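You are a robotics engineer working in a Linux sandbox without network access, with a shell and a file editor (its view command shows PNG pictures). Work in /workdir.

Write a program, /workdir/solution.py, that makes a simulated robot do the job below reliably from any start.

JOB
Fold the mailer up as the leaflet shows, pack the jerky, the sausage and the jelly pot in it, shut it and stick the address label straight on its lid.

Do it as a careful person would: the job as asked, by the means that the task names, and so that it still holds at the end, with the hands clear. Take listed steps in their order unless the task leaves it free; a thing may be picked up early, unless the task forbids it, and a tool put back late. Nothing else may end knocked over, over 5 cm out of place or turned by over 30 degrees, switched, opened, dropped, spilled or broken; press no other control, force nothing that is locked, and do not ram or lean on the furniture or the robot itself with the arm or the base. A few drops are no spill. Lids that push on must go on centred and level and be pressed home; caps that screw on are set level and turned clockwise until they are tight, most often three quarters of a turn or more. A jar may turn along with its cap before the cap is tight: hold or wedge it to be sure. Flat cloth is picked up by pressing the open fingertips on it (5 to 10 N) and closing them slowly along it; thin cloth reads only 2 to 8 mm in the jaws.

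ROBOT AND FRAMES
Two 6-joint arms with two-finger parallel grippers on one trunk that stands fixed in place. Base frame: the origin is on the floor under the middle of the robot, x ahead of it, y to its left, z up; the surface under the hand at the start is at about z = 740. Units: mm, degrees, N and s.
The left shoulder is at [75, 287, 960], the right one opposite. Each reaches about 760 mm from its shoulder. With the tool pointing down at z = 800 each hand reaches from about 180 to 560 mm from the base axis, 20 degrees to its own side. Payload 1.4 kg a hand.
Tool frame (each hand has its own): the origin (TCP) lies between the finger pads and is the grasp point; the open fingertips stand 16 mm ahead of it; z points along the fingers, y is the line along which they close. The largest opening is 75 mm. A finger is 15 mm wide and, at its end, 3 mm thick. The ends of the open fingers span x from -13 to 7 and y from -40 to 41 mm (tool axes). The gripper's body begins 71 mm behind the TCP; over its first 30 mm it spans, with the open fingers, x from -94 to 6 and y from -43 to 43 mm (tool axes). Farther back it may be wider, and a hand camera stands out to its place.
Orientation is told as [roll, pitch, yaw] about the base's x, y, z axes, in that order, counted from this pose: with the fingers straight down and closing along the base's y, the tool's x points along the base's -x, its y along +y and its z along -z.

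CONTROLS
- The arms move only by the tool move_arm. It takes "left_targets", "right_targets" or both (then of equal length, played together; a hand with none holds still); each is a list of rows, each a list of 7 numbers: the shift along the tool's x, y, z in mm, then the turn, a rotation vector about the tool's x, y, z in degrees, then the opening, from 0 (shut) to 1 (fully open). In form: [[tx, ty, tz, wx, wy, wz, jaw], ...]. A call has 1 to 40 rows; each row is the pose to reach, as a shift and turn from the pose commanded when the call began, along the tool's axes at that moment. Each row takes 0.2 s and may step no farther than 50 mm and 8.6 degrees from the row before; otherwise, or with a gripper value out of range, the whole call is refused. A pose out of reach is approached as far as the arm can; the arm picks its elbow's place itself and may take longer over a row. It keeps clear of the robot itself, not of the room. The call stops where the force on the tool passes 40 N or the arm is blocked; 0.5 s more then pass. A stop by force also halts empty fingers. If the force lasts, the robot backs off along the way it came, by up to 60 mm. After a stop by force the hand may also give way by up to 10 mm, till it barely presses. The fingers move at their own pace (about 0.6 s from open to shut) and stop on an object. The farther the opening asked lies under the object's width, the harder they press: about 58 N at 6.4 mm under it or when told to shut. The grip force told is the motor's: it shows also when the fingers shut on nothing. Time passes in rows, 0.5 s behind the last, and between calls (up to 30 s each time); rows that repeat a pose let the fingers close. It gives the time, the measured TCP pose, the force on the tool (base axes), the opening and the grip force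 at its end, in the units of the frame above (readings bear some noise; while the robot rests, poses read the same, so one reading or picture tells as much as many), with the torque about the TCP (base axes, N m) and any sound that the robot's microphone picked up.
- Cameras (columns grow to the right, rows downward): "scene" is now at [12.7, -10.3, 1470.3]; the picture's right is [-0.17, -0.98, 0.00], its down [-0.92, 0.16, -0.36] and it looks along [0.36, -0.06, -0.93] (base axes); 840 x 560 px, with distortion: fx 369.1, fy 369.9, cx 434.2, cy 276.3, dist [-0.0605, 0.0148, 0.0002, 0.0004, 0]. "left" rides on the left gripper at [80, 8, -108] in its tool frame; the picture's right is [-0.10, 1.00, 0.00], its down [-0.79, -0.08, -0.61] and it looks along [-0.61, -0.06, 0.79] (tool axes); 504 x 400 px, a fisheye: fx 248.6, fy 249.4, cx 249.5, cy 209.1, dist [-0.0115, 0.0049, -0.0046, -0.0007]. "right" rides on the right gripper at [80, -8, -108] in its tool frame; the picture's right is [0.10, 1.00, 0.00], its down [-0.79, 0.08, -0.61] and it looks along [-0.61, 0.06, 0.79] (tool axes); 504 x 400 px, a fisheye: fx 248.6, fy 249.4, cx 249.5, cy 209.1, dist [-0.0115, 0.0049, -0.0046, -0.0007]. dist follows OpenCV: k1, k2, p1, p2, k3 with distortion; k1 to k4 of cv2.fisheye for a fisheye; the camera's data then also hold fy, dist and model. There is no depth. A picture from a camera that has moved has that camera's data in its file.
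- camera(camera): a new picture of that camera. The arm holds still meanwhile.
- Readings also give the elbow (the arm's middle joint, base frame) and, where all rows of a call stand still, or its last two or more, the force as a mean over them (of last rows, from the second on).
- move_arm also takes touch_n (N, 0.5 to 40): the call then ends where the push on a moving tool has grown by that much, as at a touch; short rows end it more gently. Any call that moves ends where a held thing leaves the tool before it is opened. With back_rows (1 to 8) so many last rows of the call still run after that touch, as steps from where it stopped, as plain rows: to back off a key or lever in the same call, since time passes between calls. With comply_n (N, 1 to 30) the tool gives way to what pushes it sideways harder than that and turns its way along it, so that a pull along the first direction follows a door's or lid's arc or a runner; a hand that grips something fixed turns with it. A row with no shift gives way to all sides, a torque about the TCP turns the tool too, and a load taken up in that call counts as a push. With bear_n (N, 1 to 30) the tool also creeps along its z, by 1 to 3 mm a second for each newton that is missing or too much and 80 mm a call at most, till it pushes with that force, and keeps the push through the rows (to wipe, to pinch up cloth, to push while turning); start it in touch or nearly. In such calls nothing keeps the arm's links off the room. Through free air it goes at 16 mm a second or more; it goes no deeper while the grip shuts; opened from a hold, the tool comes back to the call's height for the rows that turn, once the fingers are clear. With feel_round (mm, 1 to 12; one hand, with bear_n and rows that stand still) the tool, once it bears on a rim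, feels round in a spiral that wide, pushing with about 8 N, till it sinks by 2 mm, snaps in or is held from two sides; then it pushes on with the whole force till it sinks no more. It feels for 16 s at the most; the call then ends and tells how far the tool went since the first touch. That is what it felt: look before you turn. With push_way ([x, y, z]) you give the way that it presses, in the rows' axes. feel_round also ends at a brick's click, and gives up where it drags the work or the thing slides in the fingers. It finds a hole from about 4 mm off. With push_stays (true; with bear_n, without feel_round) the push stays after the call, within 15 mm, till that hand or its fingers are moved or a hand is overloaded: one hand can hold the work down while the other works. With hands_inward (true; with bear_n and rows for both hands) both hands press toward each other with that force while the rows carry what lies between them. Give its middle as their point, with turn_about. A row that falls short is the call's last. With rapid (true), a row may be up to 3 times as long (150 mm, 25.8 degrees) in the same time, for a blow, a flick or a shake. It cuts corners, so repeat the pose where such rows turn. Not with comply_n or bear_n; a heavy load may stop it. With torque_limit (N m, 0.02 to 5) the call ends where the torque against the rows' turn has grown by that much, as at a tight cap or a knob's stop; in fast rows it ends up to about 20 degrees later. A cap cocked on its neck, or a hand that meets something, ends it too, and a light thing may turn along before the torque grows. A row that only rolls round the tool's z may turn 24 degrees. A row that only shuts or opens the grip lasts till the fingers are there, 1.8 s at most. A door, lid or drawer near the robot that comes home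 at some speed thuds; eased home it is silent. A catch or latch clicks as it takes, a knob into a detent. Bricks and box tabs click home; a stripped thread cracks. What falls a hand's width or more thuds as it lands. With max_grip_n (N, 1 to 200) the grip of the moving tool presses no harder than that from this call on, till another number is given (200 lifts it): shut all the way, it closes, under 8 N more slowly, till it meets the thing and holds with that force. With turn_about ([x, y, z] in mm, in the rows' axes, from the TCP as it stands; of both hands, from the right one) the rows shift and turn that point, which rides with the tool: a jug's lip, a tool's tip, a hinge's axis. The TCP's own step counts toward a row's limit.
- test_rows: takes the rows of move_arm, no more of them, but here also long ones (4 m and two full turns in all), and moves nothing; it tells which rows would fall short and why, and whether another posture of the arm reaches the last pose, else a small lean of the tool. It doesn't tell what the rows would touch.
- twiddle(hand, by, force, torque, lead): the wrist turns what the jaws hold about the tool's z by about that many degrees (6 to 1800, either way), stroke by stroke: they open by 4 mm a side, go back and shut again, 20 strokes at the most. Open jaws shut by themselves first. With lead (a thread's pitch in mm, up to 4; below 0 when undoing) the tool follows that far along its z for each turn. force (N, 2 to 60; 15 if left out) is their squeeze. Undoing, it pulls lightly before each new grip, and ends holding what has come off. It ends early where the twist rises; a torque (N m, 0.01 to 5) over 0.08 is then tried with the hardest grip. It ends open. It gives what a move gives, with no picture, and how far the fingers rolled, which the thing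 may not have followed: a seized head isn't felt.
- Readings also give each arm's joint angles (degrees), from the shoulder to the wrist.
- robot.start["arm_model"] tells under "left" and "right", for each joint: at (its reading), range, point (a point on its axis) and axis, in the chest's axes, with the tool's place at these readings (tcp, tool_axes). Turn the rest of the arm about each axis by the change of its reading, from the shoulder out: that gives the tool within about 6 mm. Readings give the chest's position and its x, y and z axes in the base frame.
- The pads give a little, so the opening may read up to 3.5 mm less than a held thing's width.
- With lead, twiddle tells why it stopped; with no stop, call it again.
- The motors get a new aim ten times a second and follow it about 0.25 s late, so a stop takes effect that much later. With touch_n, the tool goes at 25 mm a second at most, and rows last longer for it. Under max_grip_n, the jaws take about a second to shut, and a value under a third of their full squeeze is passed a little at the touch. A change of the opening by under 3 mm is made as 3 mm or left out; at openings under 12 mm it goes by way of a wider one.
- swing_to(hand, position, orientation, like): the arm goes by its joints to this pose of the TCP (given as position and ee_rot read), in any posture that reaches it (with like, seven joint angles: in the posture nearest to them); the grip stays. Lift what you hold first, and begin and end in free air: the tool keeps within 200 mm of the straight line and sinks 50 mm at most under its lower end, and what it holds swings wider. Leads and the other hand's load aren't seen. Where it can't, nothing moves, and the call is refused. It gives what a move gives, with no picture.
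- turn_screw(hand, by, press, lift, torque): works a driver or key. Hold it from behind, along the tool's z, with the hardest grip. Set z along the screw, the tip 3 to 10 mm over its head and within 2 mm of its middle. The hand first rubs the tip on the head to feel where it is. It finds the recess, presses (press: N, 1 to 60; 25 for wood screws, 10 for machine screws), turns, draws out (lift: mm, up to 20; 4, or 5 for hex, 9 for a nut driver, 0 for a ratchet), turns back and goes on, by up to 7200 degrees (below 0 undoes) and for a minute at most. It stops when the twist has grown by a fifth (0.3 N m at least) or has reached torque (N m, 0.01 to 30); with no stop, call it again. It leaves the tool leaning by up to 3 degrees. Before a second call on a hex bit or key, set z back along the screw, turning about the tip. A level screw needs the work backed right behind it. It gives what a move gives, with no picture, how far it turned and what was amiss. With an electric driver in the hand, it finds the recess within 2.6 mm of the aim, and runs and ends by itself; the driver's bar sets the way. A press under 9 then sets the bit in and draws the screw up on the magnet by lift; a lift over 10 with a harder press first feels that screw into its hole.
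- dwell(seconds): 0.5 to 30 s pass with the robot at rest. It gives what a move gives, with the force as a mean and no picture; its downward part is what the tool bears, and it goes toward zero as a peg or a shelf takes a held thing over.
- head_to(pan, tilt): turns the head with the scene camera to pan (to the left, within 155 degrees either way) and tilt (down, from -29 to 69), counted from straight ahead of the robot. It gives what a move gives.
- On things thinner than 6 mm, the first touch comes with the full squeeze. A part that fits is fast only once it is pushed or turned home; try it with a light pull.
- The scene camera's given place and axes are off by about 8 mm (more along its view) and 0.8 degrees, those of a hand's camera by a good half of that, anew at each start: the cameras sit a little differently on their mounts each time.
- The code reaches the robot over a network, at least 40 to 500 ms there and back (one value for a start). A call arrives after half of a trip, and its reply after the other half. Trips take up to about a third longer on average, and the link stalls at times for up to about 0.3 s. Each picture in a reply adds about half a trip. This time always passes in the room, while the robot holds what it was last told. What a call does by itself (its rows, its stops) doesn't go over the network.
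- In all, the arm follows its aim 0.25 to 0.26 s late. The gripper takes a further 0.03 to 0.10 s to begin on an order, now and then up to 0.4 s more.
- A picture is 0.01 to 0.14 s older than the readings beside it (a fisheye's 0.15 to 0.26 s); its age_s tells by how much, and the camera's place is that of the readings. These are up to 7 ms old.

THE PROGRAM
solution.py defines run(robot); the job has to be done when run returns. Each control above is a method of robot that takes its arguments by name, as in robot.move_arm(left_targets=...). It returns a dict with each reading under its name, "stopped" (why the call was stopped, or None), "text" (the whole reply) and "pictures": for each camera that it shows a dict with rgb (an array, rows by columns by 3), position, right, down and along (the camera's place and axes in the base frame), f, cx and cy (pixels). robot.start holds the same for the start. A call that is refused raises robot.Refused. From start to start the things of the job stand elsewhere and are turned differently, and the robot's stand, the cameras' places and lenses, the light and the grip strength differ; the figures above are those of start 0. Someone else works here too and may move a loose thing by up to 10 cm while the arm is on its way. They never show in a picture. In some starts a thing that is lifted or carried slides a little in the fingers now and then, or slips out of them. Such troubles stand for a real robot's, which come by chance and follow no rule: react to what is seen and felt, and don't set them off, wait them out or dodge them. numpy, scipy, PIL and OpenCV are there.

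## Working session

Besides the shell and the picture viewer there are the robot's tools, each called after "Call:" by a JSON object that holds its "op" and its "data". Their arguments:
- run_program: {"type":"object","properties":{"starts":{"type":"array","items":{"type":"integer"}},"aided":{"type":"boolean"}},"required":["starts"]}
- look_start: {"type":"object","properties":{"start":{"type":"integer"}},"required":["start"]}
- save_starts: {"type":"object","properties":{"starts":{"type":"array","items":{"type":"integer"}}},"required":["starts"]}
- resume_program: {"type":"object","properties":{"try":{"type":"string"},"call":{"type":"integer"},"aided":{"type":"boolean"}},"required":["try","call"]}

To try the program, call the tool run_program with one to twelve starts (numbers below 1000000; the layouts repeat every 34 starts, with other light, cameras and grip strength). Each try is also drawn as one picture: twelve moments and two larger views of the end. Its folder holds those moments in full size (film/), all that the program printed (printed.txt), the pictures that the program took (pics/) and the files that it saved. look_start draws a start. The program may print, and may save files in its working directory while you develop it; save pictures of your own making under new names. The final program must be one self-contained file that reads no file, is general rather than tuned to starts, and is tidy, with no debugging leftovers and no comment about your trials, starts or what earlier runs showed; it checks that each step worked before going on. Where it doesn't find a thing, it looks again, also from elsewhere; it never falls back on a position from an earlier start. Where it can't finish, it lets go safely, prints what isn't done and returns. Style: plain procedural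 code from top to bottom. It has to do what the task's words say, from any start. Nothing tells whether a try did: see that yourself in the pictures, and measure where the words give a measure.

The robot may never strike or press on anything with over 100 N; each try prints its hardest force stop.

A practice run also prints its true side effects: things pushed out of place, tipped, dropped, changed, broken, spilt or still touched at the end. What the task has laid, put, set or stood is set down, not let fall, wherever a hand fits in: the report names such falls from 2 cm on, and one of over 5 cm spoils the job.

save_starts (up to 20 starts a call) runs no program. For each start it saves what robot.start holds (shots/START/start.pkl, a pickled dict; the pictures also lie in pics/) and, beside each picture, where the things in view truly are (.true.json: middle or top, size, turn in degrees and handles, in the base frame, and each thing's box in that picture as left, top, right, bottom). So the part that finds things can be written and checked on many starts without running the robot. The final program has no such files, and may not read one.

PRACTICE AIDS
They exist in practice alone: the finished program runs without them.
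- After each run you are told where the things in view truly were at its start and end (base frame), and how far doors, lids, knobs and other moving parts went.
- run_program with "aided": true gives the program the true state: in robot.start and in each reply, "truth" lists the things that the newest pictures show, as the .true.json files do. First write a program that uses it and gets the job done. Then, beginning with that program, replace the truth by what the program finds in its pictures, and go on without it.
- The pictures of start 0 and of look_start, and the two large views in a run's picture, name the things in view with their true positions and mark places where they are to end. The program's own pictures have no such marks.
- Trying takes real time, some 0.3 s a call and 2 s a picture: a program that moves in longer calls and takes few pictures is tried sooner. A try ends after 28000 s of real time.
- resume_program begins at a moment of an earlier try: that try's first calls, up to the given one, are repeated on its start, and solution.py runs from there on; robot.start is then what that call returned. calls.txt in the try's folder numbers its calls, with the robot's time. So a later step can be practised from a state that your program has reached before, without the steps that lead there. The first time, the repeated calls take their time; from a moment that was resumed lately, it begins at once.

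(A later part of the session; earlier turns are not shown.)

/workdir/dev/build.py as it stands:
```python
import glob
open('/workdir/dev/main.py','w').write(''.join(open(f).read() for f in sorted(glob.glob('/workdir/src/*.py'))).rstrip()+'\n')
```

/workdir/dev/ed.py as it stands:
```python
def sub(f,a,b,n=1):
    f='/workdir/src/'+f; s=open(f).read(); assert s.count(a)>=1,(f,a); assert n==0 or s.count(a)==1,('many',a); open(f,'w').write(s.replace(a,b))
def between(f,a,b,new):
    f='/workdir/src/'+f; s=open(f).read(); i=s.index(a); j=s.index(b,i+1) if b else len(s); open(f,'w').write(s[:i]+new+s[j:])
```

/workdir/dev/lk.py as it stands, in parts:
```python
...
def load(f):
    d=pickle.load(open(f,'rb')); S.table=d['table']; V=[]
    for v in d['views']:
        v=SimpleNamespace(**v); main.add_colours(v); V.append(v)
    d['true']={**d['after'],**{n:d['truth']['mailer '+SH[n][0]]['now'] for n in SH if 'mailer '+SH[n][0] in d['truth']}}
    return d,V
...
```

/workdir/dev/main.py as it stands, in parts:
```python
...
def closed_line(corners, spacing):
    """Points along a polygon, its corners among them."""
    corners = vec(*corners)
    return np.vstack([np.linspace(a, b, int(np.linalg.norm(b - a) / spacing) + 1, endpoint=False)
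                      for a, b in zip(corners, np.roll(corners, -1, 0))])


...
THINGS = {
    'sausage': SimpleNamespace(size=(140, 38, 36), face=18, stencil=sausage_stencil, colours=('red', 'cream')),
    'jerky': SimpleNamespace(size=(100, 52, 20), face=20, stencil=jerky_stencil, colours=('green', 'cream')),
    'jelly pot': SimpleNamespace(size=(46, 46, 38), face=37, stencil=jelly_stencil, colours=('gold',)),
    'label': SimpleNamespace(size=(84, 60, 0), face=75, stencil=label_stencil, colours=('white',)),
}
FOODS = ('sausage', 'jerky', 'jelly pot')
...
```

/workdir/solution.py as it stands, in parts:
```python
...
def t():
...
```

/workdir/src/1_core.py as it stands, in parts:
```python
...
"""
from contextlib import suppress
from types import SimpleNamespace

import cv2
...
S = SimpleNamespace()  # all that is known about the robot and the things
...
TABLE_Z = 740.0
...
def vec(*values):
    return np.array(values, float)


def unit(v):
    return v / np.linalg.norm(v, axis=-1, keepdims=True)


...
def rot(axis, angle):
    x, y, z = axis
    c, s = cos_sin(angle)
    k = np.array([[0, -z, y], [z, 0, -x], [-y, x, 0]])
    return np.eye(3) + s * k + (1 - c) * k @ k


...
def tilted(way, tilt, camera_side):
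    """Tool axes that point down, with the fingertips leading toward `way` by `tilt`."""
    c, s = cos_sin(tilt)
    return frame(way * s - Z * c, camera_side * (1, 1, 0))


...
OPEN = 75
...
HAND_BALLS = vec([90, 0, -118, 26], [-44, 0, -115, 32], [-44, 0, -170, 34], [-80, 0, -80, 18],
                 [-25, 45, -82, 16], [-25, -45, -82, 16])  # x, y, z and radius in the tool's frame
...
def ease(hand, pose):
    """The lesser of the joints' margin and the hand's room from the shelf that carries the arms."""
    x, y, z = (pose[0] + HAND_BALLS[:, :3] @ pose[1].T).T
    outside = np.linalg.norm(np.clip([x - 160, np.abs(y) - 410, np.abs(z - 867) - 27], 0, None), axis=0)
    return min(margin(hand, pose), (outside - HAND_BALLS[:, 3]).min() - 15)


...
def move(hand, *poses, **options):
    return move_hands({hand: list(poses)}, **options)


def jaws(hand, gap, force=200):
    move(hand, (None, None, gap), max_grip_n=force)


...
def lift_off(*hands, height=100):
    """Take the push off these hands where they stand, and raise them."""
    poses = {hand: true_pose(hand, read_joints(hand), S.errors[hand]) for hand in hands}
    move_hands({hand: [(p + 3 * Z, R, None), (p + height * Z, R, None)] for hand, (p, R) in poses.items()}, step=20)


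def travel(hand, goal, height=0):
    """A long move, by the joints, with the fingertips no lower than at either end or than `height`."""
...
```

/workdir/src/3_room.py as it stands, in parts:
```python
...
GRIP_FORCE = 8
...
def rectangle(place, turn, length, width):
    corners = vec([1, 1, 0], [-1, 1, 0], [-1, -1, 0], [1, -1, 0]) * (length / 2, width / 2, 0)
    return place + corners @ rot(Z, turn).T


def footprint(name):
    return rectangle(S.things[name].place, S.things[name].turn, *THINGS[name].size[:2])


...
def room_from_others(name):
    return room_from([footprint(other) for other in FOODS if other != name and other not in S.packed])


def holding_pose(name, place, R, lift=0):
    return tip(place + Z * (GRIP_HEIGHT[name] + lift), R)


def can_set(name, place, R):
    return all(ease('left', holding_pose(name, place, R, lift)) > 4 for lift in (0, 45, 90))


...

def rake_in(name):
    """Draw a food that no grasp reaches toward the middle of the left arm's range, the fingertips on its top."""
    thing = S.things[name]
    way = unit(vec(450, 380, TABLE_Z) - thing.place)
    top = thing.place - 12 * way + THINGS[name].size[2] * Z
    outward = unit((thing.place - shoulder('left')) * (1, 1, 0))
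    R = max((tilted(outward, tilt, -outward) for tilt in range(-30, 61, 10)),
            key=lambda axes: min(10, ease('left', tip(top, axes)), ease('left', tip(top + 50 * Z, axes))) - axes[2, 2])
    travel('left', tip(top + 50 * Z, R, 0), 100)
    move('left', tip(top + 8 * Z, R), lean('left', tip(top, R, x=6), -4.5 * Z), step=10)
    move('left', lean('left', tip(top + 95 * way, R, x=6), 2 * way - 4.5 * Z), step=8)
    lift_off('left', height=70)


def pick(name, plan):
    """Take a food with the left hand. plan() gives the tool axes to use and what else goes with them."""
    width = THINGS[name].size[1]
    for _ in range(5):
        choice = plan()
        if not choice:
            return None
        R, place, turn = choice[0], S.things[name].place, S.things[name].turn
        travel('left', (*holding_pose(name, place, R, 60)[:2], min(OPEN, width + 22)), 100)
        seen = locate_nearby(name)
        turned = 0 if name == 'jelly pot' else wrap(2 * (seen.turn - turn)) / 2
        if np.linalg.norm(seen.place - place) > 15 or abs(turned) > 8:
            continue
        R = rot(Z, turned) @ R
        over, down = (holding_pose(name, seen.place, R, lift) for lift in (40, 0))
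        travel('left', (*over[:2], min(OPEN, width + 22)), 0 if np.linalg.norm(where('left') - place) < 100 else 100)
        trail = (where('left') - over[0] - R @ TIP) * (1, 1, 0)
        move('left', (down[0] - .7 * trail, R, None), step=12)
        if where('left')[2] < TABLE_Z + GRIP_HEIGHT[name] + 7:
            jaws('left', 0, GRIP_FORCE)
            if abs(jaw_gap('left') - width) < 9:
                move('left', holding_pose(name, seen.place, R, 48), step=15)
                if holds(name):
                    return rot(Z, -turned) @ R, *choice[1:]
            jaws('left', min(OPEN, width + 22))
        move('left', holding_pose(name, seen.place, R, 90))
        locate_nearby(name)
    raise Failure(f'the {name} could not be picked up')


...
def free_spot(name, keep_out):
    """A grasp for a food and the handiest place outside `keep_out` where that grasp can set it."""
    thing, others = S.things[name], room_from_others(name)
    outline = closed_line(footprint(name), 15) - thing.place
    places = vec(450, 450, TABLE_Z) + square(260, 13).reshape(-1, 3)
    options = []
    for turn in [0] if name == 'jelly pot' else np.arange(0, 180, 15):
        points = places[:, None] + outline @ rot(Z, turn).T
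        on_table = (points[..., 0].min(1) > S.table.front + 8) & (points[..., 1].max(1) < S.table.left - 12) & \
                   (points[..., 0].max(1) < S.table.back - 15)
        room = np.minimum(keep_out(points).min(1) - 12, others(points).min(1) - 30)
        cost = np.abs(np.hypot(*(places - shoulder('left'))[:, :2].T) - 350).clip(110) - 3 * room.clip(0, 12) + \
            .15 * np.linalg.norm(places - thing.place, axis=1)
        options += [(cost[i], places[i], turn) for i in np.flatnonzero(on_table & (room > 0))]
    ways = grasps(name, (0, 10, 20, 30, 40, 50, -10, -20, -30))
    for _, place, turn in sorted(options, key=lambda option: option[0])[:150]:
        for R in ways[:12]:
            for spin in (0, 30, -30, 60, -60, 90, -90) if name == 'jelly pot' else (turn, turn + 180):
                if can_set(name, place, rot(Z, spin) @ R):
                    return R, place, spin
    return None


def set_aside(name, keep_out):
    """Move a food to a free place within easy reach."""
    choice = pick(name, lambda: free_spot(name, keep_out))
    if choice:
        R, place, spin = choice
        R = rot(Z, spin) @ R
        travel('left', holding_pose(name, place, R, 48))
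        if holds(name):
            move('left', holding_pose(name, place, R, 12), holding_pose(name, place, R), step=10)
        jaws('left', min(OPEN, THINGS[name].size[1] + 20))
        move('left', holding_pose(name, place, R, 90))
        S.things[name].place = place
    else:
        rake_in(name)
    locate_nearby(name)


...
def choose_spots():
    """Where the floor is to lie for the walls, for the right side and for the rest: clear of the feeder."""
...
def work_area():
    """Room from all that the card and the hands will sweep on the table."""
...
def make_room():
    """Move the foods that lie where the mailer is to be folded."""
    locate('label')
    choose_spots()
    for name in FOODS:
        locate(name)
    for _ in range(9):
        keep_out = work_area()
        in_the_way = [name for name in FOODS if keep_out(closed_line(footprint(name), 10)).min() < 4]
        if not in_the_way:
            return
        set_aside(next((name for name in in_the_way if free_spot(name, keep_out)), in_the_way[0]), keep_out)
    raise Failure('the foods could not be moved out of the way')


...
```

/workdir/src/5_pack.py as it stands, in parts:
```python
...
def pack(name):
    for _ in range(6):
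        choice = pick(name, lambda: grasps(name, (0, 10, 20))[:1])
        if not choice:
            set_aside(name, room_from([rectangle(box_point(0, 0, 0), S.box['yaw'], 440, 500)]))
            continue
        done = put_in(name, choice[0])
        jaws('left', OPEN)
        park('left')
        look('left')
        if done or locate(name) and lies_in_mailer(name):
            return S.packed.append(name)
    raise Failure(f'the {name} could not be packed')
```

```bash
cd /workdir/dev; cat > e1.py <<'E'
from ed import *
between('3_room.py','def can_set(','def pick(','''def holding_ease(name, place, R, room, lifts=(0, 45, 90)):
    """The ease of coming down on a place with these tool axes; `room` is that from the other foods."""
    balls = holding_pose(name, place, R)[0] + HAND_BALLS[:, :3] @ R.T
    clear = np.maximum(room(balls), balls[:, 2] - TABLE_Z - 38) - HAND_BALLS[:, 3]
    return min(clear.min(), *(ease('left', holding_pose(name, place, R, lift)) for lift in lifts))


def across(turn, tilt):
    """Tool axes that close across the direction `turn`."""
    way = rot(Z, turn) @ X
    return tilted(-way, tilt, way)


def grasps(name, tilts=(0, 10, 20)):
    """Tool axes with which the left hand can take a food where it lies, the best first."""
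    thing, room, options = S.things[name], room_from_others(name), []
    reach = THINGS[name].size[1] / 2 + 14
    for turn in range(0, 360, 20) if name == 'jelly pot' else (thing.turn, thing.turn + 180):
        fingers = thing.place + vec([7, reach, 0], [7, -reach, 0], [-20, reach, 0], [-20, -reach, 0]) @ across(turn, 0).T
        for tilt in tilts:
            R = across(turn, tilt)
            spare = holding_ease(name, thing.place, R, room)
            if spare > 4:
                options.append((abs(tilt) - min(20, spare) - 4 * min(12, room(fingers).min()), R))
    return [R for _, R in sorted(options, key=lambda option: option[0])]


def drag_nearer(name):
    """Take a food that no proper grasp reaches by one end, askew if need be, and drag it along the table."""
    thing, room, (length, width, _) = S.things[name], room_from_others(name), THINGS[name].size
    shift, options = 80 * unit(vec(430, 340, TABLE_Z) - thing.place), []
    for along, flip, skew, tilt in product((1, -1), (0, 180), range(-20, 21, 10), range(-30, 51, 10)):
        end, R = thing.place + rot(Z, thing.turn) @ X * along * .6 * (length - width), across(thing.turn + flip + skew, tilt)
        spare = min(holding_ease(name, end + share * shift, R, room, (0, 45)) for share in (0, .5, 1))
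        options.append((10 * min(4, spare) - abs(skew) - abs(tilt) / 3, end, R))
    _, end, R = max(options, key=lambda option: option[0])
    travel('left', (*holding_pose(name, end, R, 45)[:2], OPEN), 100)
    move('left', holding_pose(name, end, R, 2), step=10)
    jaws('left', 0, GRIP_FORCE)
    move('left', holding_pose(name, end + shift, R, 2), step=10)
    jaws('left', OPEN)
    lift_off('left', height=70)
    thing.place = thing.place + shift


''')
sub('3_room.py',"if can_set(name, place, rot(Z, spin) @ R):","if holding_ease(name, place, rot(Z, spin) @ R, others) > 4:")
sub('3_room.py',"        rake_in(name)","        drag_nearer(name)")
sub('3_room.py','''    """Move the foods that lie where the mailer is to be folded."""''','''    """Move the foods that lie where the mailer is to be folded, or are hard to reach."""''')
sub('3_room.py',"in_the_way = [name for name in FOODS if keep_out(closed_line(footprint(name), 10)).min() < 4]","in_the_way = [name for name in FOODS if keep_out(closed_line(footprint(name), 10)).min() < 4 or not grasps(name)]")
sub('5_pack.py',"grasps(name, (0, 10, 20))[:1]","grasps(name)[:1]")
sub('1_core.py',"from contextlib import suppress\n","from contextlib import suppress\nfrom itertools import product\n")
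E
python e1.py; grep -n "across" ../src/*.py | grep -v "^../src/3_room" | head -30
```

```text
../src/2_vision.py:112:        along, across, _ = np.moveaxis(np.abs(offsets @ rot(Z, turn)), -1, 0)
../src/2_vision.py:113:        weights = np.dstack(stencil(along, across)).astype(np.float32)
../src/2_vision.py:126:def jerky_stencil(along, across):
../src/2_vision.py:127:    box, sticker = (inside(np.maximum(along - a, across - b)) for a, b in ((50, 26), (42, 19.5)))
../src/2_vision.py:131:def sausage_stencil(along, across):
../src/2_vision.py:132:    out = np.hypot(np.maximum(along - 51, 0), across) - 19
../src/2_vision.py:137:def jelly_stencil(along, across):
../src/2_vision.py:138:    out = np.hypot(along, across) - 23
../src/2_vision.py:142:def label_stencil(along, across):
../src/2_vision.py:143:    out = np.maximum(along - 42, across - 30)
../src/2_vision.py:276:    across = unit((project(view, points[RIM_NEXT]) - project(view, points)) @ [[0, 1], [-1, 0]] + 1e-9)
../src/2_vision.py:277:    index, outward = np.tile(np.arange(len(points)), 2), np.vstack([across, -across])
../src/4_fold.py:18:    across = np.cross(Z, way)
../src/4_fold.py:19:    return across if across[0] < 0 else -across
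../src/6_close.py:124:    across, gap = (vec(0, *cos_sin(slope)), gap) if gap else (unit(back - front), np.linalg.norm(back - front))
../src/6_close.py:125:    middle = back - across * gap / 2 if on_lid else front + across * gap / 2
../src/6_close.py:126:    R = frame(box_way(.45, across[2], -across[1]), box_way(-1, 0, 0))
```

```bash
cd /workdir/dev; cat > e1.py <<'E'
from ed import *
import re
f='/workdir/src/3_room.py'; s=open(f).read(); s=s.replace('def across(','def closing_across(').replace(' across(',' closing_across('); open(f,'w').write(s)
between('3_room.py','def grasps(','def drag_nearer(','''def grasps(name, tilts=(0, 10, 20), thing=None, least=4):
    """Tool axes with which the left hand can take a food where it lies, or as `thing` would lie; the best first."""
    thing, room, options = thing or S.things[name], room_from_others(name), []
    fingers = rectangle(-6.5 * X, 0, 27, THINGS[name].size[1] + 28)
    for turn in range(0, 360, 20) if name == 'jelly pot' else (thing.turn, thing.turn + 180):
        finger_room = room(thing.place + fingers @ rot(Z, turn).T).min()
        for tilt in tilts:
            R = closing_across(turn, tilt)
            spare = holding_ease(name, thing.place, R, room)
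            if spare > least:
                options.append((abs(tilt) - min(20, spare) - 4 * min(12, finger_room), R))
    return [R for _, R in sorted(options, key=lambda option: option[0])]


''')
sub('3_room.py','''    for _, place, turn in sorted(options, key=lambda option: option[0])[:150]:
        for R in ways[:12]:
            for spin in (0, 30, -30, 60, -60, 90, -90) if name == 'jelly pot' else (turn, turn + 180):
                if holding_ease(name, place, rot(Z, spin) @ R, others) > 4:
                    return R, place, spin
''','''    for _, place, turn in sorted(options, key=lambda option: option[0])[:200]:
        for R, spin in product(ways[:12], (0, 30, -30, 60, -60, 90, -90) if name == 'jelly pot' else (turn, turn + 180)):
            if holding_ease(name, place, rot(Z, spin) @ R, others) > 4:
                if grasps(name, thing=SimpleNamespace(place=place, turn=thing.turn + turn), least=10):
                    return R, place, spin
                break
''')
E
python e1.py; python build.py; cat > t39.py <<'E'
from clr import *
import pickle,time
L=pickle.load(open('layouts.pkl','rb'))
S.packed=[]
rng=np.random.default_rng(int(sys.argv[1]) if len(sys.argv)>1 else 0)
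for s,d in L.items():
    vars(S).update(pickle.loads(pickle.dumps(d))); choose_spots(); o=[]; t0=time.time()
    for _ in range(9):
        keep_out = work_area()
        in_the_way = [name for name in FOODS if keep_out(closed_line(footprint(name), 10)).min() < 4 or not grasps(name)]
        if not in_the_way: break
        name=next((name for name in in_the_way if free_spot(name, keep_out)), in_the_way[0])
        c=free_spot(name,keep_out); t=S.things[name]
        if c:
            R,place,spin=c; o.append(f"{name[:5]} {t.place[:2].round()}->{place[:2].round()} s{spin} t{np.degrees(np.arccos(-R[2,2])):.0f}"); t.place=place; t.turn+=spin
        else:
            o.append(f'DRAG {name[:5]} {t.place[:2].round()}'); t.place=t.place+80*unit(vec(430,340,TABLE_Z)-t.place)
    else: o.append('FAIL')
    print(s,f'{time.time()-t0:.0f}s',*o,sep=' | ')
E
python t39.py
```

```text
0 | 0s | sausa [240. 272.]->[281. 398.] s0 t0 | jerky [406. 179.]->[411. 476.] s300 t0 | jelly [378. 363.]->[216. 515.] s30 t0
1 | 0s | sausa [308. 225.]->[294. 385.] s0 t0 | jerky [589. 204.]->[554. 333.] s30 t20 | jelly [452. 274.]->[515. 463.] s30 t0
2 | 0s | sausa [290. 355.]->[294. 385.] s135 t0 | DRAG jerky [579.  72.] | jerky [540. 142.]->[476. 476.] s315 t20
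3 | 0s | sausa [257.  82.]->[294. 385.] s105 t20 | jerky [511. 150.]->[580. 307.] s15 t20 | jelly [482. 385.]->[515. 463.] s0 t0
4 | 0s | sausa [457. 437.]->[463. 515.] s315 t0 | jerky [301. 339.]->[255. 489.] s30 t0 | jelly [333. 439.]->[333. 593.] s0 t0
5 | 0s | sausa [351. 306.]->[294. 385.] s165 t0 | jerky [456. 217.]->[346. 528.] s30 t0 | jelly [439. 452.]->[463. 476.] s0 t0
6 | 0s | sausa [450. 289.]->[450. 476.] s15 t0 | jerky [618. 131.]->[580. 385.] s345 t40 | jelly [629. 286.]->[580. 281.] s0 t30
7 | 0s | sausa [542. 278.]->[489. 463.] s300 t10 | jerky [254. 141.]->[294. 359.] s120 t20 | jelly [378. 250.]->[346. 476.] s30 t0
8 | 0s | sausa [376. 201.]->[294. 385.] s60 t0 | jerky [559. 327.]->[476. 476.] s0 t20 | jelly [389. 345.]->[359. 515.] s0 t0
9 | 0s | sausa [387. 369.]->[411. 593.] s15 t0 | jerky [211. 412.]->[242. 463.] s15 t10
10 | 0s | sausa [306. 380.]->[268. 450.] s330 t0 | jerky [505. 297.]->[437. 554.] s45 t0 | jelly [280. 260.]->[229. 567.] s60 t0
11 | 0s | jerky [409. 426.]->[307. 463.] s0 t0 | jelly [386. 315.]->[333. 593.] s30 t0
12 | 0s | sausa [517. 198.]->[476. 476.] s45 t10 | jerky [659. 124.]->[320. 476.] s45 t50 | jelly [395. 390.]->[567. 320.] s-30 t0
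13 | 0s | sausa [398. 418.]->[398. 476.] s285 t0 | jerky [528. 283.]->[255. 463.] s15 t0 | jelly [302. 336.]->[281. 346.] s0 t0
14 | 0s | sausa [345. 378.]->[281. 424.] s105 t0 | jerky [534. 262.]->[476. 502.] s60 t10
15 | 0s | sausa [433. 234.]->[294. 398.] s15 t0 | jerky [534. 369.]->[476. 476.] s45 t10 | jelly [373. 348.]->[359. 515.] s0 t0
16 | 1s | sausa [378. 249.]->[411. 476.] s75 t0 | jerky [623. 322.]->[593. 320.] s15 t30 | jelly [588. 184.]->[567. 424.] s0 t30
17 | 0s | sausa [371. 314.]->[346. 476.] s60 t0 | jelly [398. 399.]->[476. 476.] s0 t0
18 | 30s | sausa [359. 225.]->[294. 385.] s150 t0 | jerky [521. 199.]->[554. 333.] s75 t10 | DRAG jelly [469.  82.] | DRAG jelly [457. 161.] | DRAG jelly [445. 240.] | DRAG jelly [433. 319.] | DRAG jelly [421. 398.] | DRAG jelly [433. 319.] | DRAG jelly [421. 398.] | FAIL
19 | 0s | sausa [497. 127.]->[489. 463.] s345 t10 | jerky [367. 378.]->[294. 372.] s165 t0 | jelly [233. 139.]->[554. 307.] s-60 t20
20 | 0s | sausa [326. 347.]->[294. 385.] s0 t0 | jerky [577. 229.]->[476. 489.] s315 t20 | jelly [466. 384.]->[359. 528.] s0 t0
21 | 0s | sausa [371. 245.]->[268. 424.] s0 t0 | jerky [461. 417.]->[463. 476.] s255 t0 | jelly [353. 379.]->[567. 320.] s-30 t0
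22 | 1s | sausa [394. 423.]->[398. 476.] s285 t0 | jelly [535. 221.]->[567. 294.] s30 t0 | DRAG jerky [688. 123.] | DRAG jerky [627. 174.] | jerky [566. 226.]->[580. 398.] s60 t20
23 | 0s | sausa [413. 354.]->[333. 502.] s30 t0 | jerky [650. 417.]->[554. 346.] s30 t50
24 | 1s | sausa [339. 181.]->[294. 385.] s90 t0 | jerky [488. 208.]->[580. 307.] s15 t20 | jelly [477.  85.]->[541. 450.] s30 t0
25 | 11s | sausa [317. 194.]->[294. 385.] s60 t0 | DRAG jerky [567. 161.] | DRAG jerky [518. 225.] | DRAG jerky [470. 288.] | DRAG jerky [421. 352.] | DRAG jerky [470. 288.] | DRAG jerky [421. 352.] | DRAG jerky [470. 288.] | DRAG jerky [421. 352.] | FAIL
26 | 0s | sausa [341. 436.]->[307. 437.] s60 t0 | jerky [477. 198.]->[476. 489.] s0 t0 | jelly [367. 264.]->[372. 567.] s30 t0
27 | 0s | sausa [388. 385.]->[359. 476.] s285 t0 | jelly [456. 392.]->[385. 580.] s30 t0
28 | 0s | sausa [377. 320.]->[307. 437.] s105 t0 | jerky [257. 279.]->[463. 489.] s300 t0
29 | 0s | sausa [537. 462.]->[450. 541.] s330 t20 | jerky [549. 353.]->[307. 554.] s45 t10
30 | 0s | sausa [525. 344.]->[476. 476.] s315 t10 | jelly [234. 243.]->[242. 541.] s0 t20
31 | 0s | sausa [473. 377.]->[398. 606.] s45 t0 | jerky [498. 506.]->[528. 554.] s285 t20 | jelly [412. 509.]->[359. 684.] s0 t0
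32 | 0s | sausa [556. 266.]->[463. 515.] s105 t20 | jerky [381. 434.]->[346. 476.] s75 t0 | jelly [275. 242.]->[294. 346.] s30 t0
33 | 0s | sausa [249. 366.]->[281. 554.] s120 t20 | jerky [435. 460.]->[437. 489.] s45 t0
```

```bash
cd /workdir/dev; cat > e1.py <<'E'
from ed import *
between('3_room.py','''    ways = grasps(name, (0, 10''','def set_aside','''    ways, spare = grasps(name, (0, 10, 20, 30, 40, 50, -10, -20, -30))[:12], None
    for _, place, turn in sorted(options, key=lambda option: option[0])[:100]:
        spins = (0, 30, -30, 60, -60, 90, -90) if name == 'jelly pot' else (turn, turn + 180)
        choice = next(((R, place, spin) for R, spin in product(ways, spins)
                       if holding_ease(name, place, rot(Z, spin) @ R, others) > 4), None)
        if choice and grasps(name, thing=SimpleNamespace(place=place, turn=thing.turn + turn), least=10):
            return choice
        spare = spare or choice
    return spare


''')
sub('3_room.py','''    for _ in range(9):
        keep_out = work_area()
        in_the_way = [name for name in FOODS if keep_out(closed_line(footprint(name), 10)).min() < 4 or not grasps(name)]
''','''    keep_out = work_area()
    for moves in range(10):
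        in_the_way = [name for name in FOODS if keep_out(closed_line(footprint(name), 10)).min() < 4
                      or moves < 5 and not grasps(name, range(-30, 31, 10))]
''')
s=open('t39.py').read().replace("for _ in range(9)","for moves in range(10)").replace("or not grasps(name)]","or moves < 5 and not grasps(name, range(-30, 31, 10))]").replace("for s,d in L.items():","for s,d in L.items():\n    if len(sys.argv)>1 and str(s) not in sys.argv[1:]: continue").replace("print(s,","print(s,S.spots,S.table,")
open('t39.py','w').write(s)
E
python e1.py; python build.py; python t39.py 18 25 22 6 16
```

```text
6 | {'walls': (385, -30, 0), 'right': (385, np.float64(65.96744357674845), -90), 'rest': (385, -30, -90)} | namespace(front=np.float64(280.0), back=750, left=np.float64(535.0), right=np.float64(-600.0)) | 0s | sausa [450. 289.]->[450. 476.] s15 t0 | jerky [618. 131.]->[580. 385.] s345 t40
16 | {'walls': (np.float64(400.0), -30, 0), 'right': (np.float64(400.0), np.float64(-24.83138950649817), -90), 'rest': (np.float64(400.0), -30, -90)} | namespace(front=np.float64(320.0), back=750, left=np.float64(560.0), right=np.float64(-615.0)) | 0s | sausa [378. 249.]->[411. 476.] s75 t0 | jelly [588. 184.]->[567. 424.] s0 t30
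18 | {'walls': (385, -30, 0), 'right': (385, np.float64(-25.249198980425547), -90), 'rest': (385, -30, -90)} | namespace(front=np.float64(200.0), back=750, left=np.float64(490.0), right=np.float64(-704.415)) | 32s | sausa [359. 225.]->[294. 385.] s150 t0 | jerky [521. 199.]->[554. 333.] s75 t10 | DRAG jelly [469.  82.] | DRAG jelly [457. 161.] | DRAG jelly [445. 240.] | DRAG jelly [433. 319.] | DRAG jelly [421. 398.] | DRAG jelly [433. 319.] | DRAG jelly [421. 398.] | DRAG jelly [433. 319.] | FAIL
22 | {'walls': (385, -30, 0), 'right': (385, np.float64(24.59164056179077), -90), 'rest': (385, -30, -90)} | namespace(front=np.float64(280.0), back=750, left=np.float64(580.0), right=np.float64(-600.0)) | 1s | sausa [394. 423.]->[398. 476.] s285 t0 | jelly [535. 221.]->[567. 294.] s30 t0 | DRAG jerky [688. 123.] | DRAG jerky [627. 174.] | jerky [566. 226.]->[580. 398.] s60 t20
25 | {'walls': (385, -30, 0), 'right': (385, -30, -90), 'rest': (385, -30, -90)} | namespace(front=np.float64(230.0), back=750, left=np.float64(475.0), right=np.float64(-545.0)) | 1s | sausa [317. 194.]->[294. 385.] s60 t0 | jerky [567. 161.]->[606. 255.] s330 t30
```

```bash
cd /workdir/dev; cat > e1.py <<'E'
from ed import *
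sub('3_room.py',"    ways, spare = grasps(name, (0, 10, 20, 30, 40, 50, -10, -20, -30))[:12], None\n","    ways, spare = [R for tilt in (0, 10, 20, -10, 30, -20, 40, -30, 50) for R in grasps(name, [tilt])[:2]], None\n")
sub('3_room.py',"(0, 30, -30, 60, -60, 90, -90) if name","sorted(range(-150, 151, 30), key=abs) if name")
s=open('t39.py').read().replace("print(s,S.spots,S.table,","print(s,")
open('t39.py','w').write(s)
E
python e1.py; python build.py; python t39.py | cut -c1-220
```

```text
0 | 1s | sausa [240. 272.]->[281. 398.] s0 t0 | jerky [406. 179.]->[411. 476.] s300 t0 | jelly [378. 363.]->[216. 515.] s30 t0
1 | 1s | sausa [308. 225.]->[294. 385.] s0 t0 | jerky [589. 204.]->[554. 333.] s30 t20 | jelly [452. 274.]->[515. 463.] s30 t0
2 | 1s | sausa [290. 355.]->[294. 385.] s135 t0 | DRAG jerky [579.  72.] | jerky [540. 142.]->[476. 476.] s315 t20
3 | 1s | sausa [257.  82.]->[294. 385.] s105 t20 | jerky [511. 150.]->[580. 307.] s15 t20 | jelly [482. 385.]->[515. 463.] s0 t0
4 | 1s | sausa [457. 437.]->[463. 515.] s315 t0 | jerky [301. 339.]->[255. 489.] s30 t0 | jelly [333. 439.]->[333. 593.] s0 t0
5 | 1s | sausa [351. 306.]->[294. 385.] s165 t0 | jerky [456. 217.]->[346. 528.] s30 t0 | jelly [439. 452.]->[463. 476.] s0 t0
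6 | 0s | sausa [450. 289.]->[450. 476.] s15 t0 | jerky [618. 131.]->[580. 385.] s345 t40
7 | 1s | sausa [542. 278.]->[489. 463.] s300 t10 | jerky [254. 141.]->[294. 359.] s120 t20 | jelly [378. 250.]->[346. 476.] s30 t0
8 | 1s | sausa [376. 201.]->[294. 385.] s60 t0 | jerky [559. 327.]->[476. 476.] s0 t10 | jelly [389. 345.]->[359. 515.] s0 t0
9 | 0s | sausa [387. 369.]->[411. 593.] s15 t0 | jerky [211. 412.]->[242. 463.] s15 t10
10 | 1s | sausa [306. 380.]->[268. 450.] s330 t0 | jerky [505. 297.]->[437. 554.] s45 t0 | jelly [280. 260.]->[229. 567.] s60 t0
11 | 0s | jerky [409. 426.]->[307. 463.] s0 t0 | jelly [386. 315.]->[333. 593.] s30 t0
12 | 1s | sausa [517. 198.]->[476. 476.] s45 t10 | jerky [659. 124.]->[320. 476.] s45 t50 | jelly [395. 390.]->[567. 320.] s-30 t0
13 | 1s | sausa [398. 418.]->[398. 476.] s285 t0 | jerky [528. 283.]->[255. 463.] s15 t0 | jelly [302. 336.]->[281. 346.] s0 t0
14 | 0s | sausa [345. 378.]->[281. 424.] s105 t0 | jerky [534. 262.]->[476. 502.] s60 t10
15 | 1s | sausa [433. 234.]->[294. 398.] s15 t0 | jerky [534. 369.]->[476. 476.] s45 t10 | jelly [373. 348.]->[359. 515.] s0 t0
16 | 0s | sausa [378. 249.]->[411. 476.] s75 t0 | jelly [588. 184.]->[567. 424.] s0 t20
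17 | 0s | sausa [371. 314.]->[346. 476.] s60 t0 | jelly [398. 399.]->[476. 476.] s0 t0
18 | 11s | sausa [359. 225.]->[294. 385.] s150 t0 | jerky [521. 199.]->[554. 333.] s75 t10 | jelly [469.  82.]->[632. 242.] s90 t30
19 | 1s | sausa [497. 127.]->[489. 463.] s345 t10 | jerky [367. 378.]->[294. 372.] s165 t0 | jelly [233. 139.]->[554. 307.] s30 t20
20 | 1s | sausa [326. 347.]->[294. 385.] s0 t0 | jerky [577. 229.]->[476. 489.] s315 t20 | jelly [466. 384.]->[359. 528.] s0 t0
21 | 1s | sausa [371. 245.]->[268. 424.] s0 t0 | jerky [461. 417.]->[463. 476.] s255 t0 | jelly [353. 379.]->[567. 320.] s-30 t0
22 | 1s | sausa [394. 423.]->[398. 476.] s285 t0 | jelly [535. 221.]->[567. 294.] s-150 t0 | DRAG jerky [688. 123.] | DRAG jerky [627. 174.] | jerky [566. 226.]->[580. 398.] s60 t20
23 | 1s | sausa [413. 354.]->[333. 502.] s30 t0 | jerky [650. 417.]->[554. 346.] s30 t40
24 | 1s | sausa [339. 181.]->[294. 385.] s90 t0 | jerky [488. 208.]->[580. 307.] s15 t20 | jelly [477.  85.]->[541. 450.] s30 t0
25 | 1s | sausa [317. 194.]->[294. 385.] s60 t0 | jerky [567. 161.]->[606. 255.] s330 t30
26 | 1s | sausa [341. 436.]->[307. 437.] s60 t0 | jerky [477. 198.]->[476. 489.] s0 t0 | jelly [367. 264.]->[372. 567.] s30 t0
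27 | 0s | sausa [388. 385.]->[359. 476.] s285 t0 | jelly [456. 392.]->[385. 580.] s30 t0
28 | 0s | sausa [377. 320.]->[307. 437.] s105 t0 | jerky [257. 279.]->[463. 489.] s300 t0
29 | 0s | sausa [537. 462.]->[450. 541.] s330 t20 | jerky [549. 353.]->[307. 554.] s45 t10
30 | 0s | sausa [525. 344.]->[476. 476.] s315 t10 | jelly [234. 243.]->[242. 541.] s-90 t20
31 | 1s | sausa [473. 377.]->[398. 606.] s45 t0 | jerky [498. 506.]->[528. 554.] s285 t20 | jelly [412. 509.]->[359. 684.] s0 t0
32 | 1s | sausa [556. 266.]->[463. 515.] s105 t10 | jerky [381. 434.]->[346. 476.] s75 t0 | jelly [275. 242.]->[294. 346.] s30 t0
33 | 0s | jerky [435. 460.]->[437. 489.] s45 t0
```

```bash
cd /workdir/dev; cat t35.py; echo ----; cat t24.py; python t24.py 2>&1 | tail -40
```

```text
from clr import *
import pickle
L=pickle.load(open('layouts.pkl','rb'))
for s in (30,25,0,10,13):
    d=L[s]
    vars(S).update(d); choose_spots(); x,y,_=S.spots['rest']; setbox(460,y)
    way=label_way(); ac=np.cross(Z,way)
    print(s,S.table)
    for name,sh in (('0',0*way),('+w',35*way),('-w',-35*way),('+a',35*ac),('-a',-35*ac)):
        O=[]
        for g in((t,sw,c) for t in(45,40,35,30,25,20) for sw in range(-75,76,15) for c in(1,-1)):
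            a=min(ease('right',p) for p in taking_poses(g,sh)[:3]+taking_poses(g,sh)[-2:]); b=min(ease('right',p) for p in laying_poses(g)[::3])
            O.append((round(min(a,b)),g,round(a),round(b)))
        O.sort(reverse=True); print('  ',name,O[:3],[o for o in O if abs(o[1][1])<=45 and o[1][0]>=35][:1])
----
import sys; sys.path.insert(0,'/workdir/dev')
from clr import *
import pickle
L=pickle.load(open('layouts.pkl','rb'))
for s,d in L.items():
    vars(S).update(d); choose_spots(); x,y,_=S.spots['rest']; setbox(460,y)
    room,grip=best_grip(); way=label_way(); e=S.things['label'].place-42*way
    t=''
    if room<6:
        O=[]
        for g in((t,sw,c) for t in(50,45,40,35,30,25) for sw in range(-90,91,15) for c in(1,-1)):
            a=min(ease('right',p) for p in taking_poses(g)); b=min(ease('right',p) for p in laying_poses(g))
            O.append((round(min(a,b)),g,round(a),round(b)))
        O.sort(reverse=True); t=O[:4]
        P=taking_poses(grip); k=np.argmin([ease('right',p) for p in P]); t=(t,k,true_joints('right',P[k]).round(),round(margin('right',P[k])))
    print(s,'front',round(S.table.front),'y',round(y),e[:2].round(),round(np.degrees(np.arctan2(way[1],way[0]))),round(room),grip,t)
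0 front 140 y -30 [ 170. -461.] 17 6 (45, 30, 1) ([(9, (30, 30, 1), 9, 10), (9, (25, 30, 1), 9, 10), (8, (35, 30, 1), 8, 10), (7, (40, 30, 1), 7, 10)], np.int64(19), array([-74.,  31., 107.,  82.,  53., -28.]), 6)
1 front 220 y -30 [ 435. -479.] 7 11 (45, -30, -1) 
2 front 195 y -30 [ 347. -392.] -15 12 (45, -15, -1) 
3 front 190 y -30 [ 325. -444.] -31 12 (45, -15, -1) 
4 front 200 y -11 [ 346. -310.] -19 12 (45, 0, -1) 
5 front 235 y -30 [ 344. -368.] -29 12 (45, 0, -1) 
6 front 280 y -30 [ 486. -353.] -30 12 (45, 0, -1) 
7 front 205 y -30 [ 298. -480.] 12 9 (45, 30, 1) 
8 front 245 y -30 [ 358. -471.] 29 4 (45, 15, 1) ([(4, (50, 15, 1), 26, 4), (4, (45, 15, 1), 26, 4), (4, (40, 15, 1), 25, 4), (4, (35, 15, 1), 23, 4)], np.int64(19), array([-48.,  35.,  91.,  62.,  44.,   4.]), 26)
9 front 195 y 44 [ 453. -253.] -21 12 (45, 0, -1) 
10 front 195 y 44 [ 218. -339.] 36 6 (35, 45, 1) ([(6, (35, 45, 1), 7, 6), (6, (30, 45, 1), 7, 6), (6, (25, 45, 1), 7, 6), (3, (35, 30, 1), 5, 3)], np.int64(19), array([-38.,  30., 113.,  81.,  55., -14.]), 7)
11 front 220 y -30 [ 416. -334.] -22 12 (45, 0, -1) 
12 front 265 y -30 [ 528. -332.] -38 12 (45, 0, -1) 
13 front 210 y -30 [ 255. -356.] -12 8 (35, -30, -1) 
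14 front 200 y -30 [ 316. -358.] 2 9 (45, 30, 1) 
15 front 230 y -30 [ 390. -361.] -24 12 (45, 0, -1) 
16 front 320 y -30 [ 510. -478.] 10 11 (45, -30, -1) 
17 front 275 y 3 [ 561. -236.] -36 12 (45, 0, -1) 
18 front 200 y -30 [ 347. -446.] -37 12 (45, 0, -1) 
19 front 185 y -30 [ 411. -516.] 24 4 (45, 15, 1) ([(4, (50, 15, 1), 25, 4), (4, (45, 15, 1), 23, 4), (4, (40, 15, 1), 20, 4), (4, (35, 15, 1), 17, 4)], np.int64(19), array([-47.,  46.,  71.,  65.,  43.,  12.]), 23)
20 front 225 y -30 [ 478. -413.] 5 12 (45, 0, -1) 
21 front 210 y -30 [ 407. -420.] 1 12 (45, 0, -1) 
22 front 280 y -30 [ 398. -422.] -2 12 (45, 0, -1) 
23 front 275 y -30 [ 470. -345.] -15 12 (45, 0, -1) 
24 front 200 y -30 [ 277. -488.] 4 9 (45, 30, 1) 
25 front 230 y -30 [ 344. -570.] 29 1 (45, 15, 1) ([(2, (40, 15, 1), 2, 4), (2, (35, 15, 1), 2, 4), (1, (45, 15, 1), 1, 4), (1, (30, 15, 1), 1, 4)], np.int64(19), array([-57.,  55.,  56.,  87.,  46.,  -9.]), 1)
26 front 235 y -30 [ 467. -353.] -2 12 (45, 0, -1) 
27 front 230 y -30 [ 464. -347.] -10 12 (45, 0, -1) 
28 front 205 y -30 [ 444. -471.] 14 9 (45, 30, 1) 
29 front 230 y 32 [ 517. -298.] 16 12 (45, 0, -1) 
30 front 195 y -30 [ 200. -347.] -12 -22 (45, 45, 1) ([(-2, (30, 75, 1), -2, 10), (-2, (25, 75, 1), -2, 10), (-6, (35, 75, 1), -6, 10), (-8, (35, 60, 1), -8, 12)], np.int64(0), array([-77.,  20., 142.,  60.,  41., -14.]), 28)
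31 front 315 y 26 [ 384. -267.] -27 12 (45, 0, -1) 
32 front 245 y -30 [ 494. -417.] 10 12 (45, -15, -1) 
33 front 200 y -30 [ 396. -327.] -27 12 (45, 0, -1) 
```

```bash
cd /workdir/dev; python t35.py | cut -c1-200; ls ../shots/30/pics; python - <<'E'
import cv2,numpy as np
im=cv2.imread('/workdir/shots/30/pics/000_scene.png'); b=cv2.imread('/workdir/shots/30/pics/000_right.png')
g=lambda im:(255*(im/255.)**min(1,np.log(.45)/np.log(np.clip(np.median(im)/255,.1,.8)))).astype(np.uint8)
b=cv2.resize(b,None,fx=1.4,fy=1.4)
cv2.imwrite('a.png',np.hstack([g(im),g(b)]))
E
```

```text
30 namespace(front=np.float64(195.0), back=750, left=np.float64(636.4599999999973), right=np.float64(-625.0))
   0 [(-2, (30, 75, 1), -2, 10), (-2, (25, 75, 1), -2, 10), (-2, (20, 75, 1), -2, 10)] [(-21, (35, 45, 1), -21, 14)]
   +w [(2, (25, 60, 1), 2, 15), (2, (20, 60, 1), 2, 15), (1, (30, 60, 1), 1, 15)] [(-13, (35, -30, -1), -13, 23)]
   -w [(-9, (30, 75, 1), -9, 10), (-9, (25, 75, 1), -9, 10), (-9, (20, 75, 1), -9, 10)] [(-28, (35, 45, 1), -28, 14)]
   +a [(-26, (35, -45, -1), -24, -26), (-26, (30, -45, -1), -22, -26), (-26, (25, -45, -1), -19, -26)] [(-26, (35, -45, -1), -24, -26)]
   -a [(14, (20, 45, 1), 15, 14), (13, (25, 45, 1), 13, 14), (8, (30, 60, 1), 8, 15)] [(3, (35, 45, 1), 3, 14)]
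25 namespace(front=np.float64(230.0), back=750, left=np.float64(475.0), right=np.float64(-545.0))
   0 [(2, (40, 15, 1), 2, 4), (2, (35, 15, 1), 2, 4), (1, (45, 15, 1), 1, 4)] [(2, (40, 15, 1), 2, 4)]
   +w [(4, (45, 15, 1), 6, 4), (4, (40, 15, 1), 5, 4), (4, (35, 15, 1), 4, 4)] [(4, (45, 15, 1), 6, 4)]
   -w [(-1, (35, 15, 1), -1, 4), (-1, (30, 15, 1), -1, 4), (-2, (40, 15, 1), -2, 4)] [(-1, (35, 15, 1), -1, 4)]
   +a [(4, (45, 15, 1), 10, 4), (4, (40, 15, 1), 10, 4), (4, (35, 15, 1), 10, 4)] [(4, (45, 15, 1), 10, 4)]
   -a [(-5, (45, 0, 1), 26, -5), (-5, (40, 0, 1), 25, -5), (-5, (35, 0, 1), 24, -5)] [(-5, (45, 0, 1), 26, -5)]
0 namespace(front=np.float64(140.0), back=750, left=np.float64(560.0), right=np.float64(-720.0))
   0 [(10, (20, 30, 1), 10, 10), (9, (30, 30, 1), 9, 10), (9, (25, 30, 1), 9, 10)] [(8, (35, 30, 1), 8, 10)]
   +w [(10, (45, 30, 1), 10, 10), (10, (40, 30, 1), 11, 10), (10, (35, 30, 1), 11, 10)] [(10, (45, 30, 1), 10, 10)]
   -w [(8, (20, 30, 1), 8, 10), (7, (30, 30, 1), 7, 10), (7, (25, 30, 1), 7, 10)] [(5, (35, 30, 1), 5, 10)]
   +a [(10, (35, 30, 1), 11, 10), (10, (30, 30, 1), 12, 10), (10, (25, 30, 1), 13, 10)] [(10, (35, 30, 1), 11, 10)]
   -a [(6, (20, 30, 1), 6, 10), (5, (30, 30, 1), 5, 10), (5, (25, 30, 1), 5, 10)] [(4, (45, 15, 1), 17, 4)]
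10 namespace(front=np.float64(195.0), back=750, left=np.float64(610.0), right=np.float64(-685.0))
   0 [(6, (35, 45, 1), 7, 6), (6, (30, 45, 1), 7, 6), (6, (25, 45, 1), 7, 6)] [(6, (35, 45, 1), 7, 6)]
   +w [(6, (40, 45, 1), 9, 6), (6, (35, 45, 1), 9, 6), (6, (30, 45, 1), 9, 6)] [(6, (40, 45, 1), 9, 6)]
   -w [(6, (30, 45, 1), 6, 6), (6, (25, 45, 1), 6, 6), (6, (20, 45, 1), 6, 6)] [(4, (35, 45, 1), 4, 6)]
   +a [(6, (30, 45, 1), 11, 6), (6, (25, 45, 1), 12, 6), (6, (20, 45, 1), 11, 6)] [(3, (35, 45, 1), 3, 6)]
   -a [(3, (35, 30, 1), 10, 3), (3, (30, 30, 1), 15, 3), (3, (25, 30, 1), 15, 3)] [(3, (35, 30, 1), 10, 3)]
13 namespace(front=np.float64(210.0), back=750, left=np.float64(560.0), right=np.float64(-775.0))
   0 [(22, (20, -30, -1), 22, 23), (17, (25, -30, -1), 17, 23), (14, (25, 60, 1), 14, 15)] [(8, (35, -30, -1), 8, 23)]
   +w [(23, (30, -30, -1), 24, 23), (23, (25, -30, -1), 27, 23), (23, (20, -15, -1), 23, 32)] [(20, (35, -30, -1), 20, 23)]
   -w [(1, (20, 75, 1), 1, 10), (0, (30, 75, 1), 0, 10), (0, (25, 75, 1), 0, 10)] [(-19, (35, 45, 1), -19, 14)]
   +a [(23, (25, -30, -1), 24, 23), (23, (20, -30, -1), 29, 23), (20, (30, -30, -1), 20, 23)] [(15, (35, -30, -1), 15, 23)]
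   -a [(15, (20, -30, -1), 15, 23), (14, (30, 45, 1), 17, 14), (14, (25, 45, 1), 24, 14)] [(8, (35, 45, 1), 8, 14)]
000_left.json
000_left.png
000_left.true.json
000_right.json
000_right.png
000_right.true.json
000_scene.json
000_scene.png
000_scene.true.json
```

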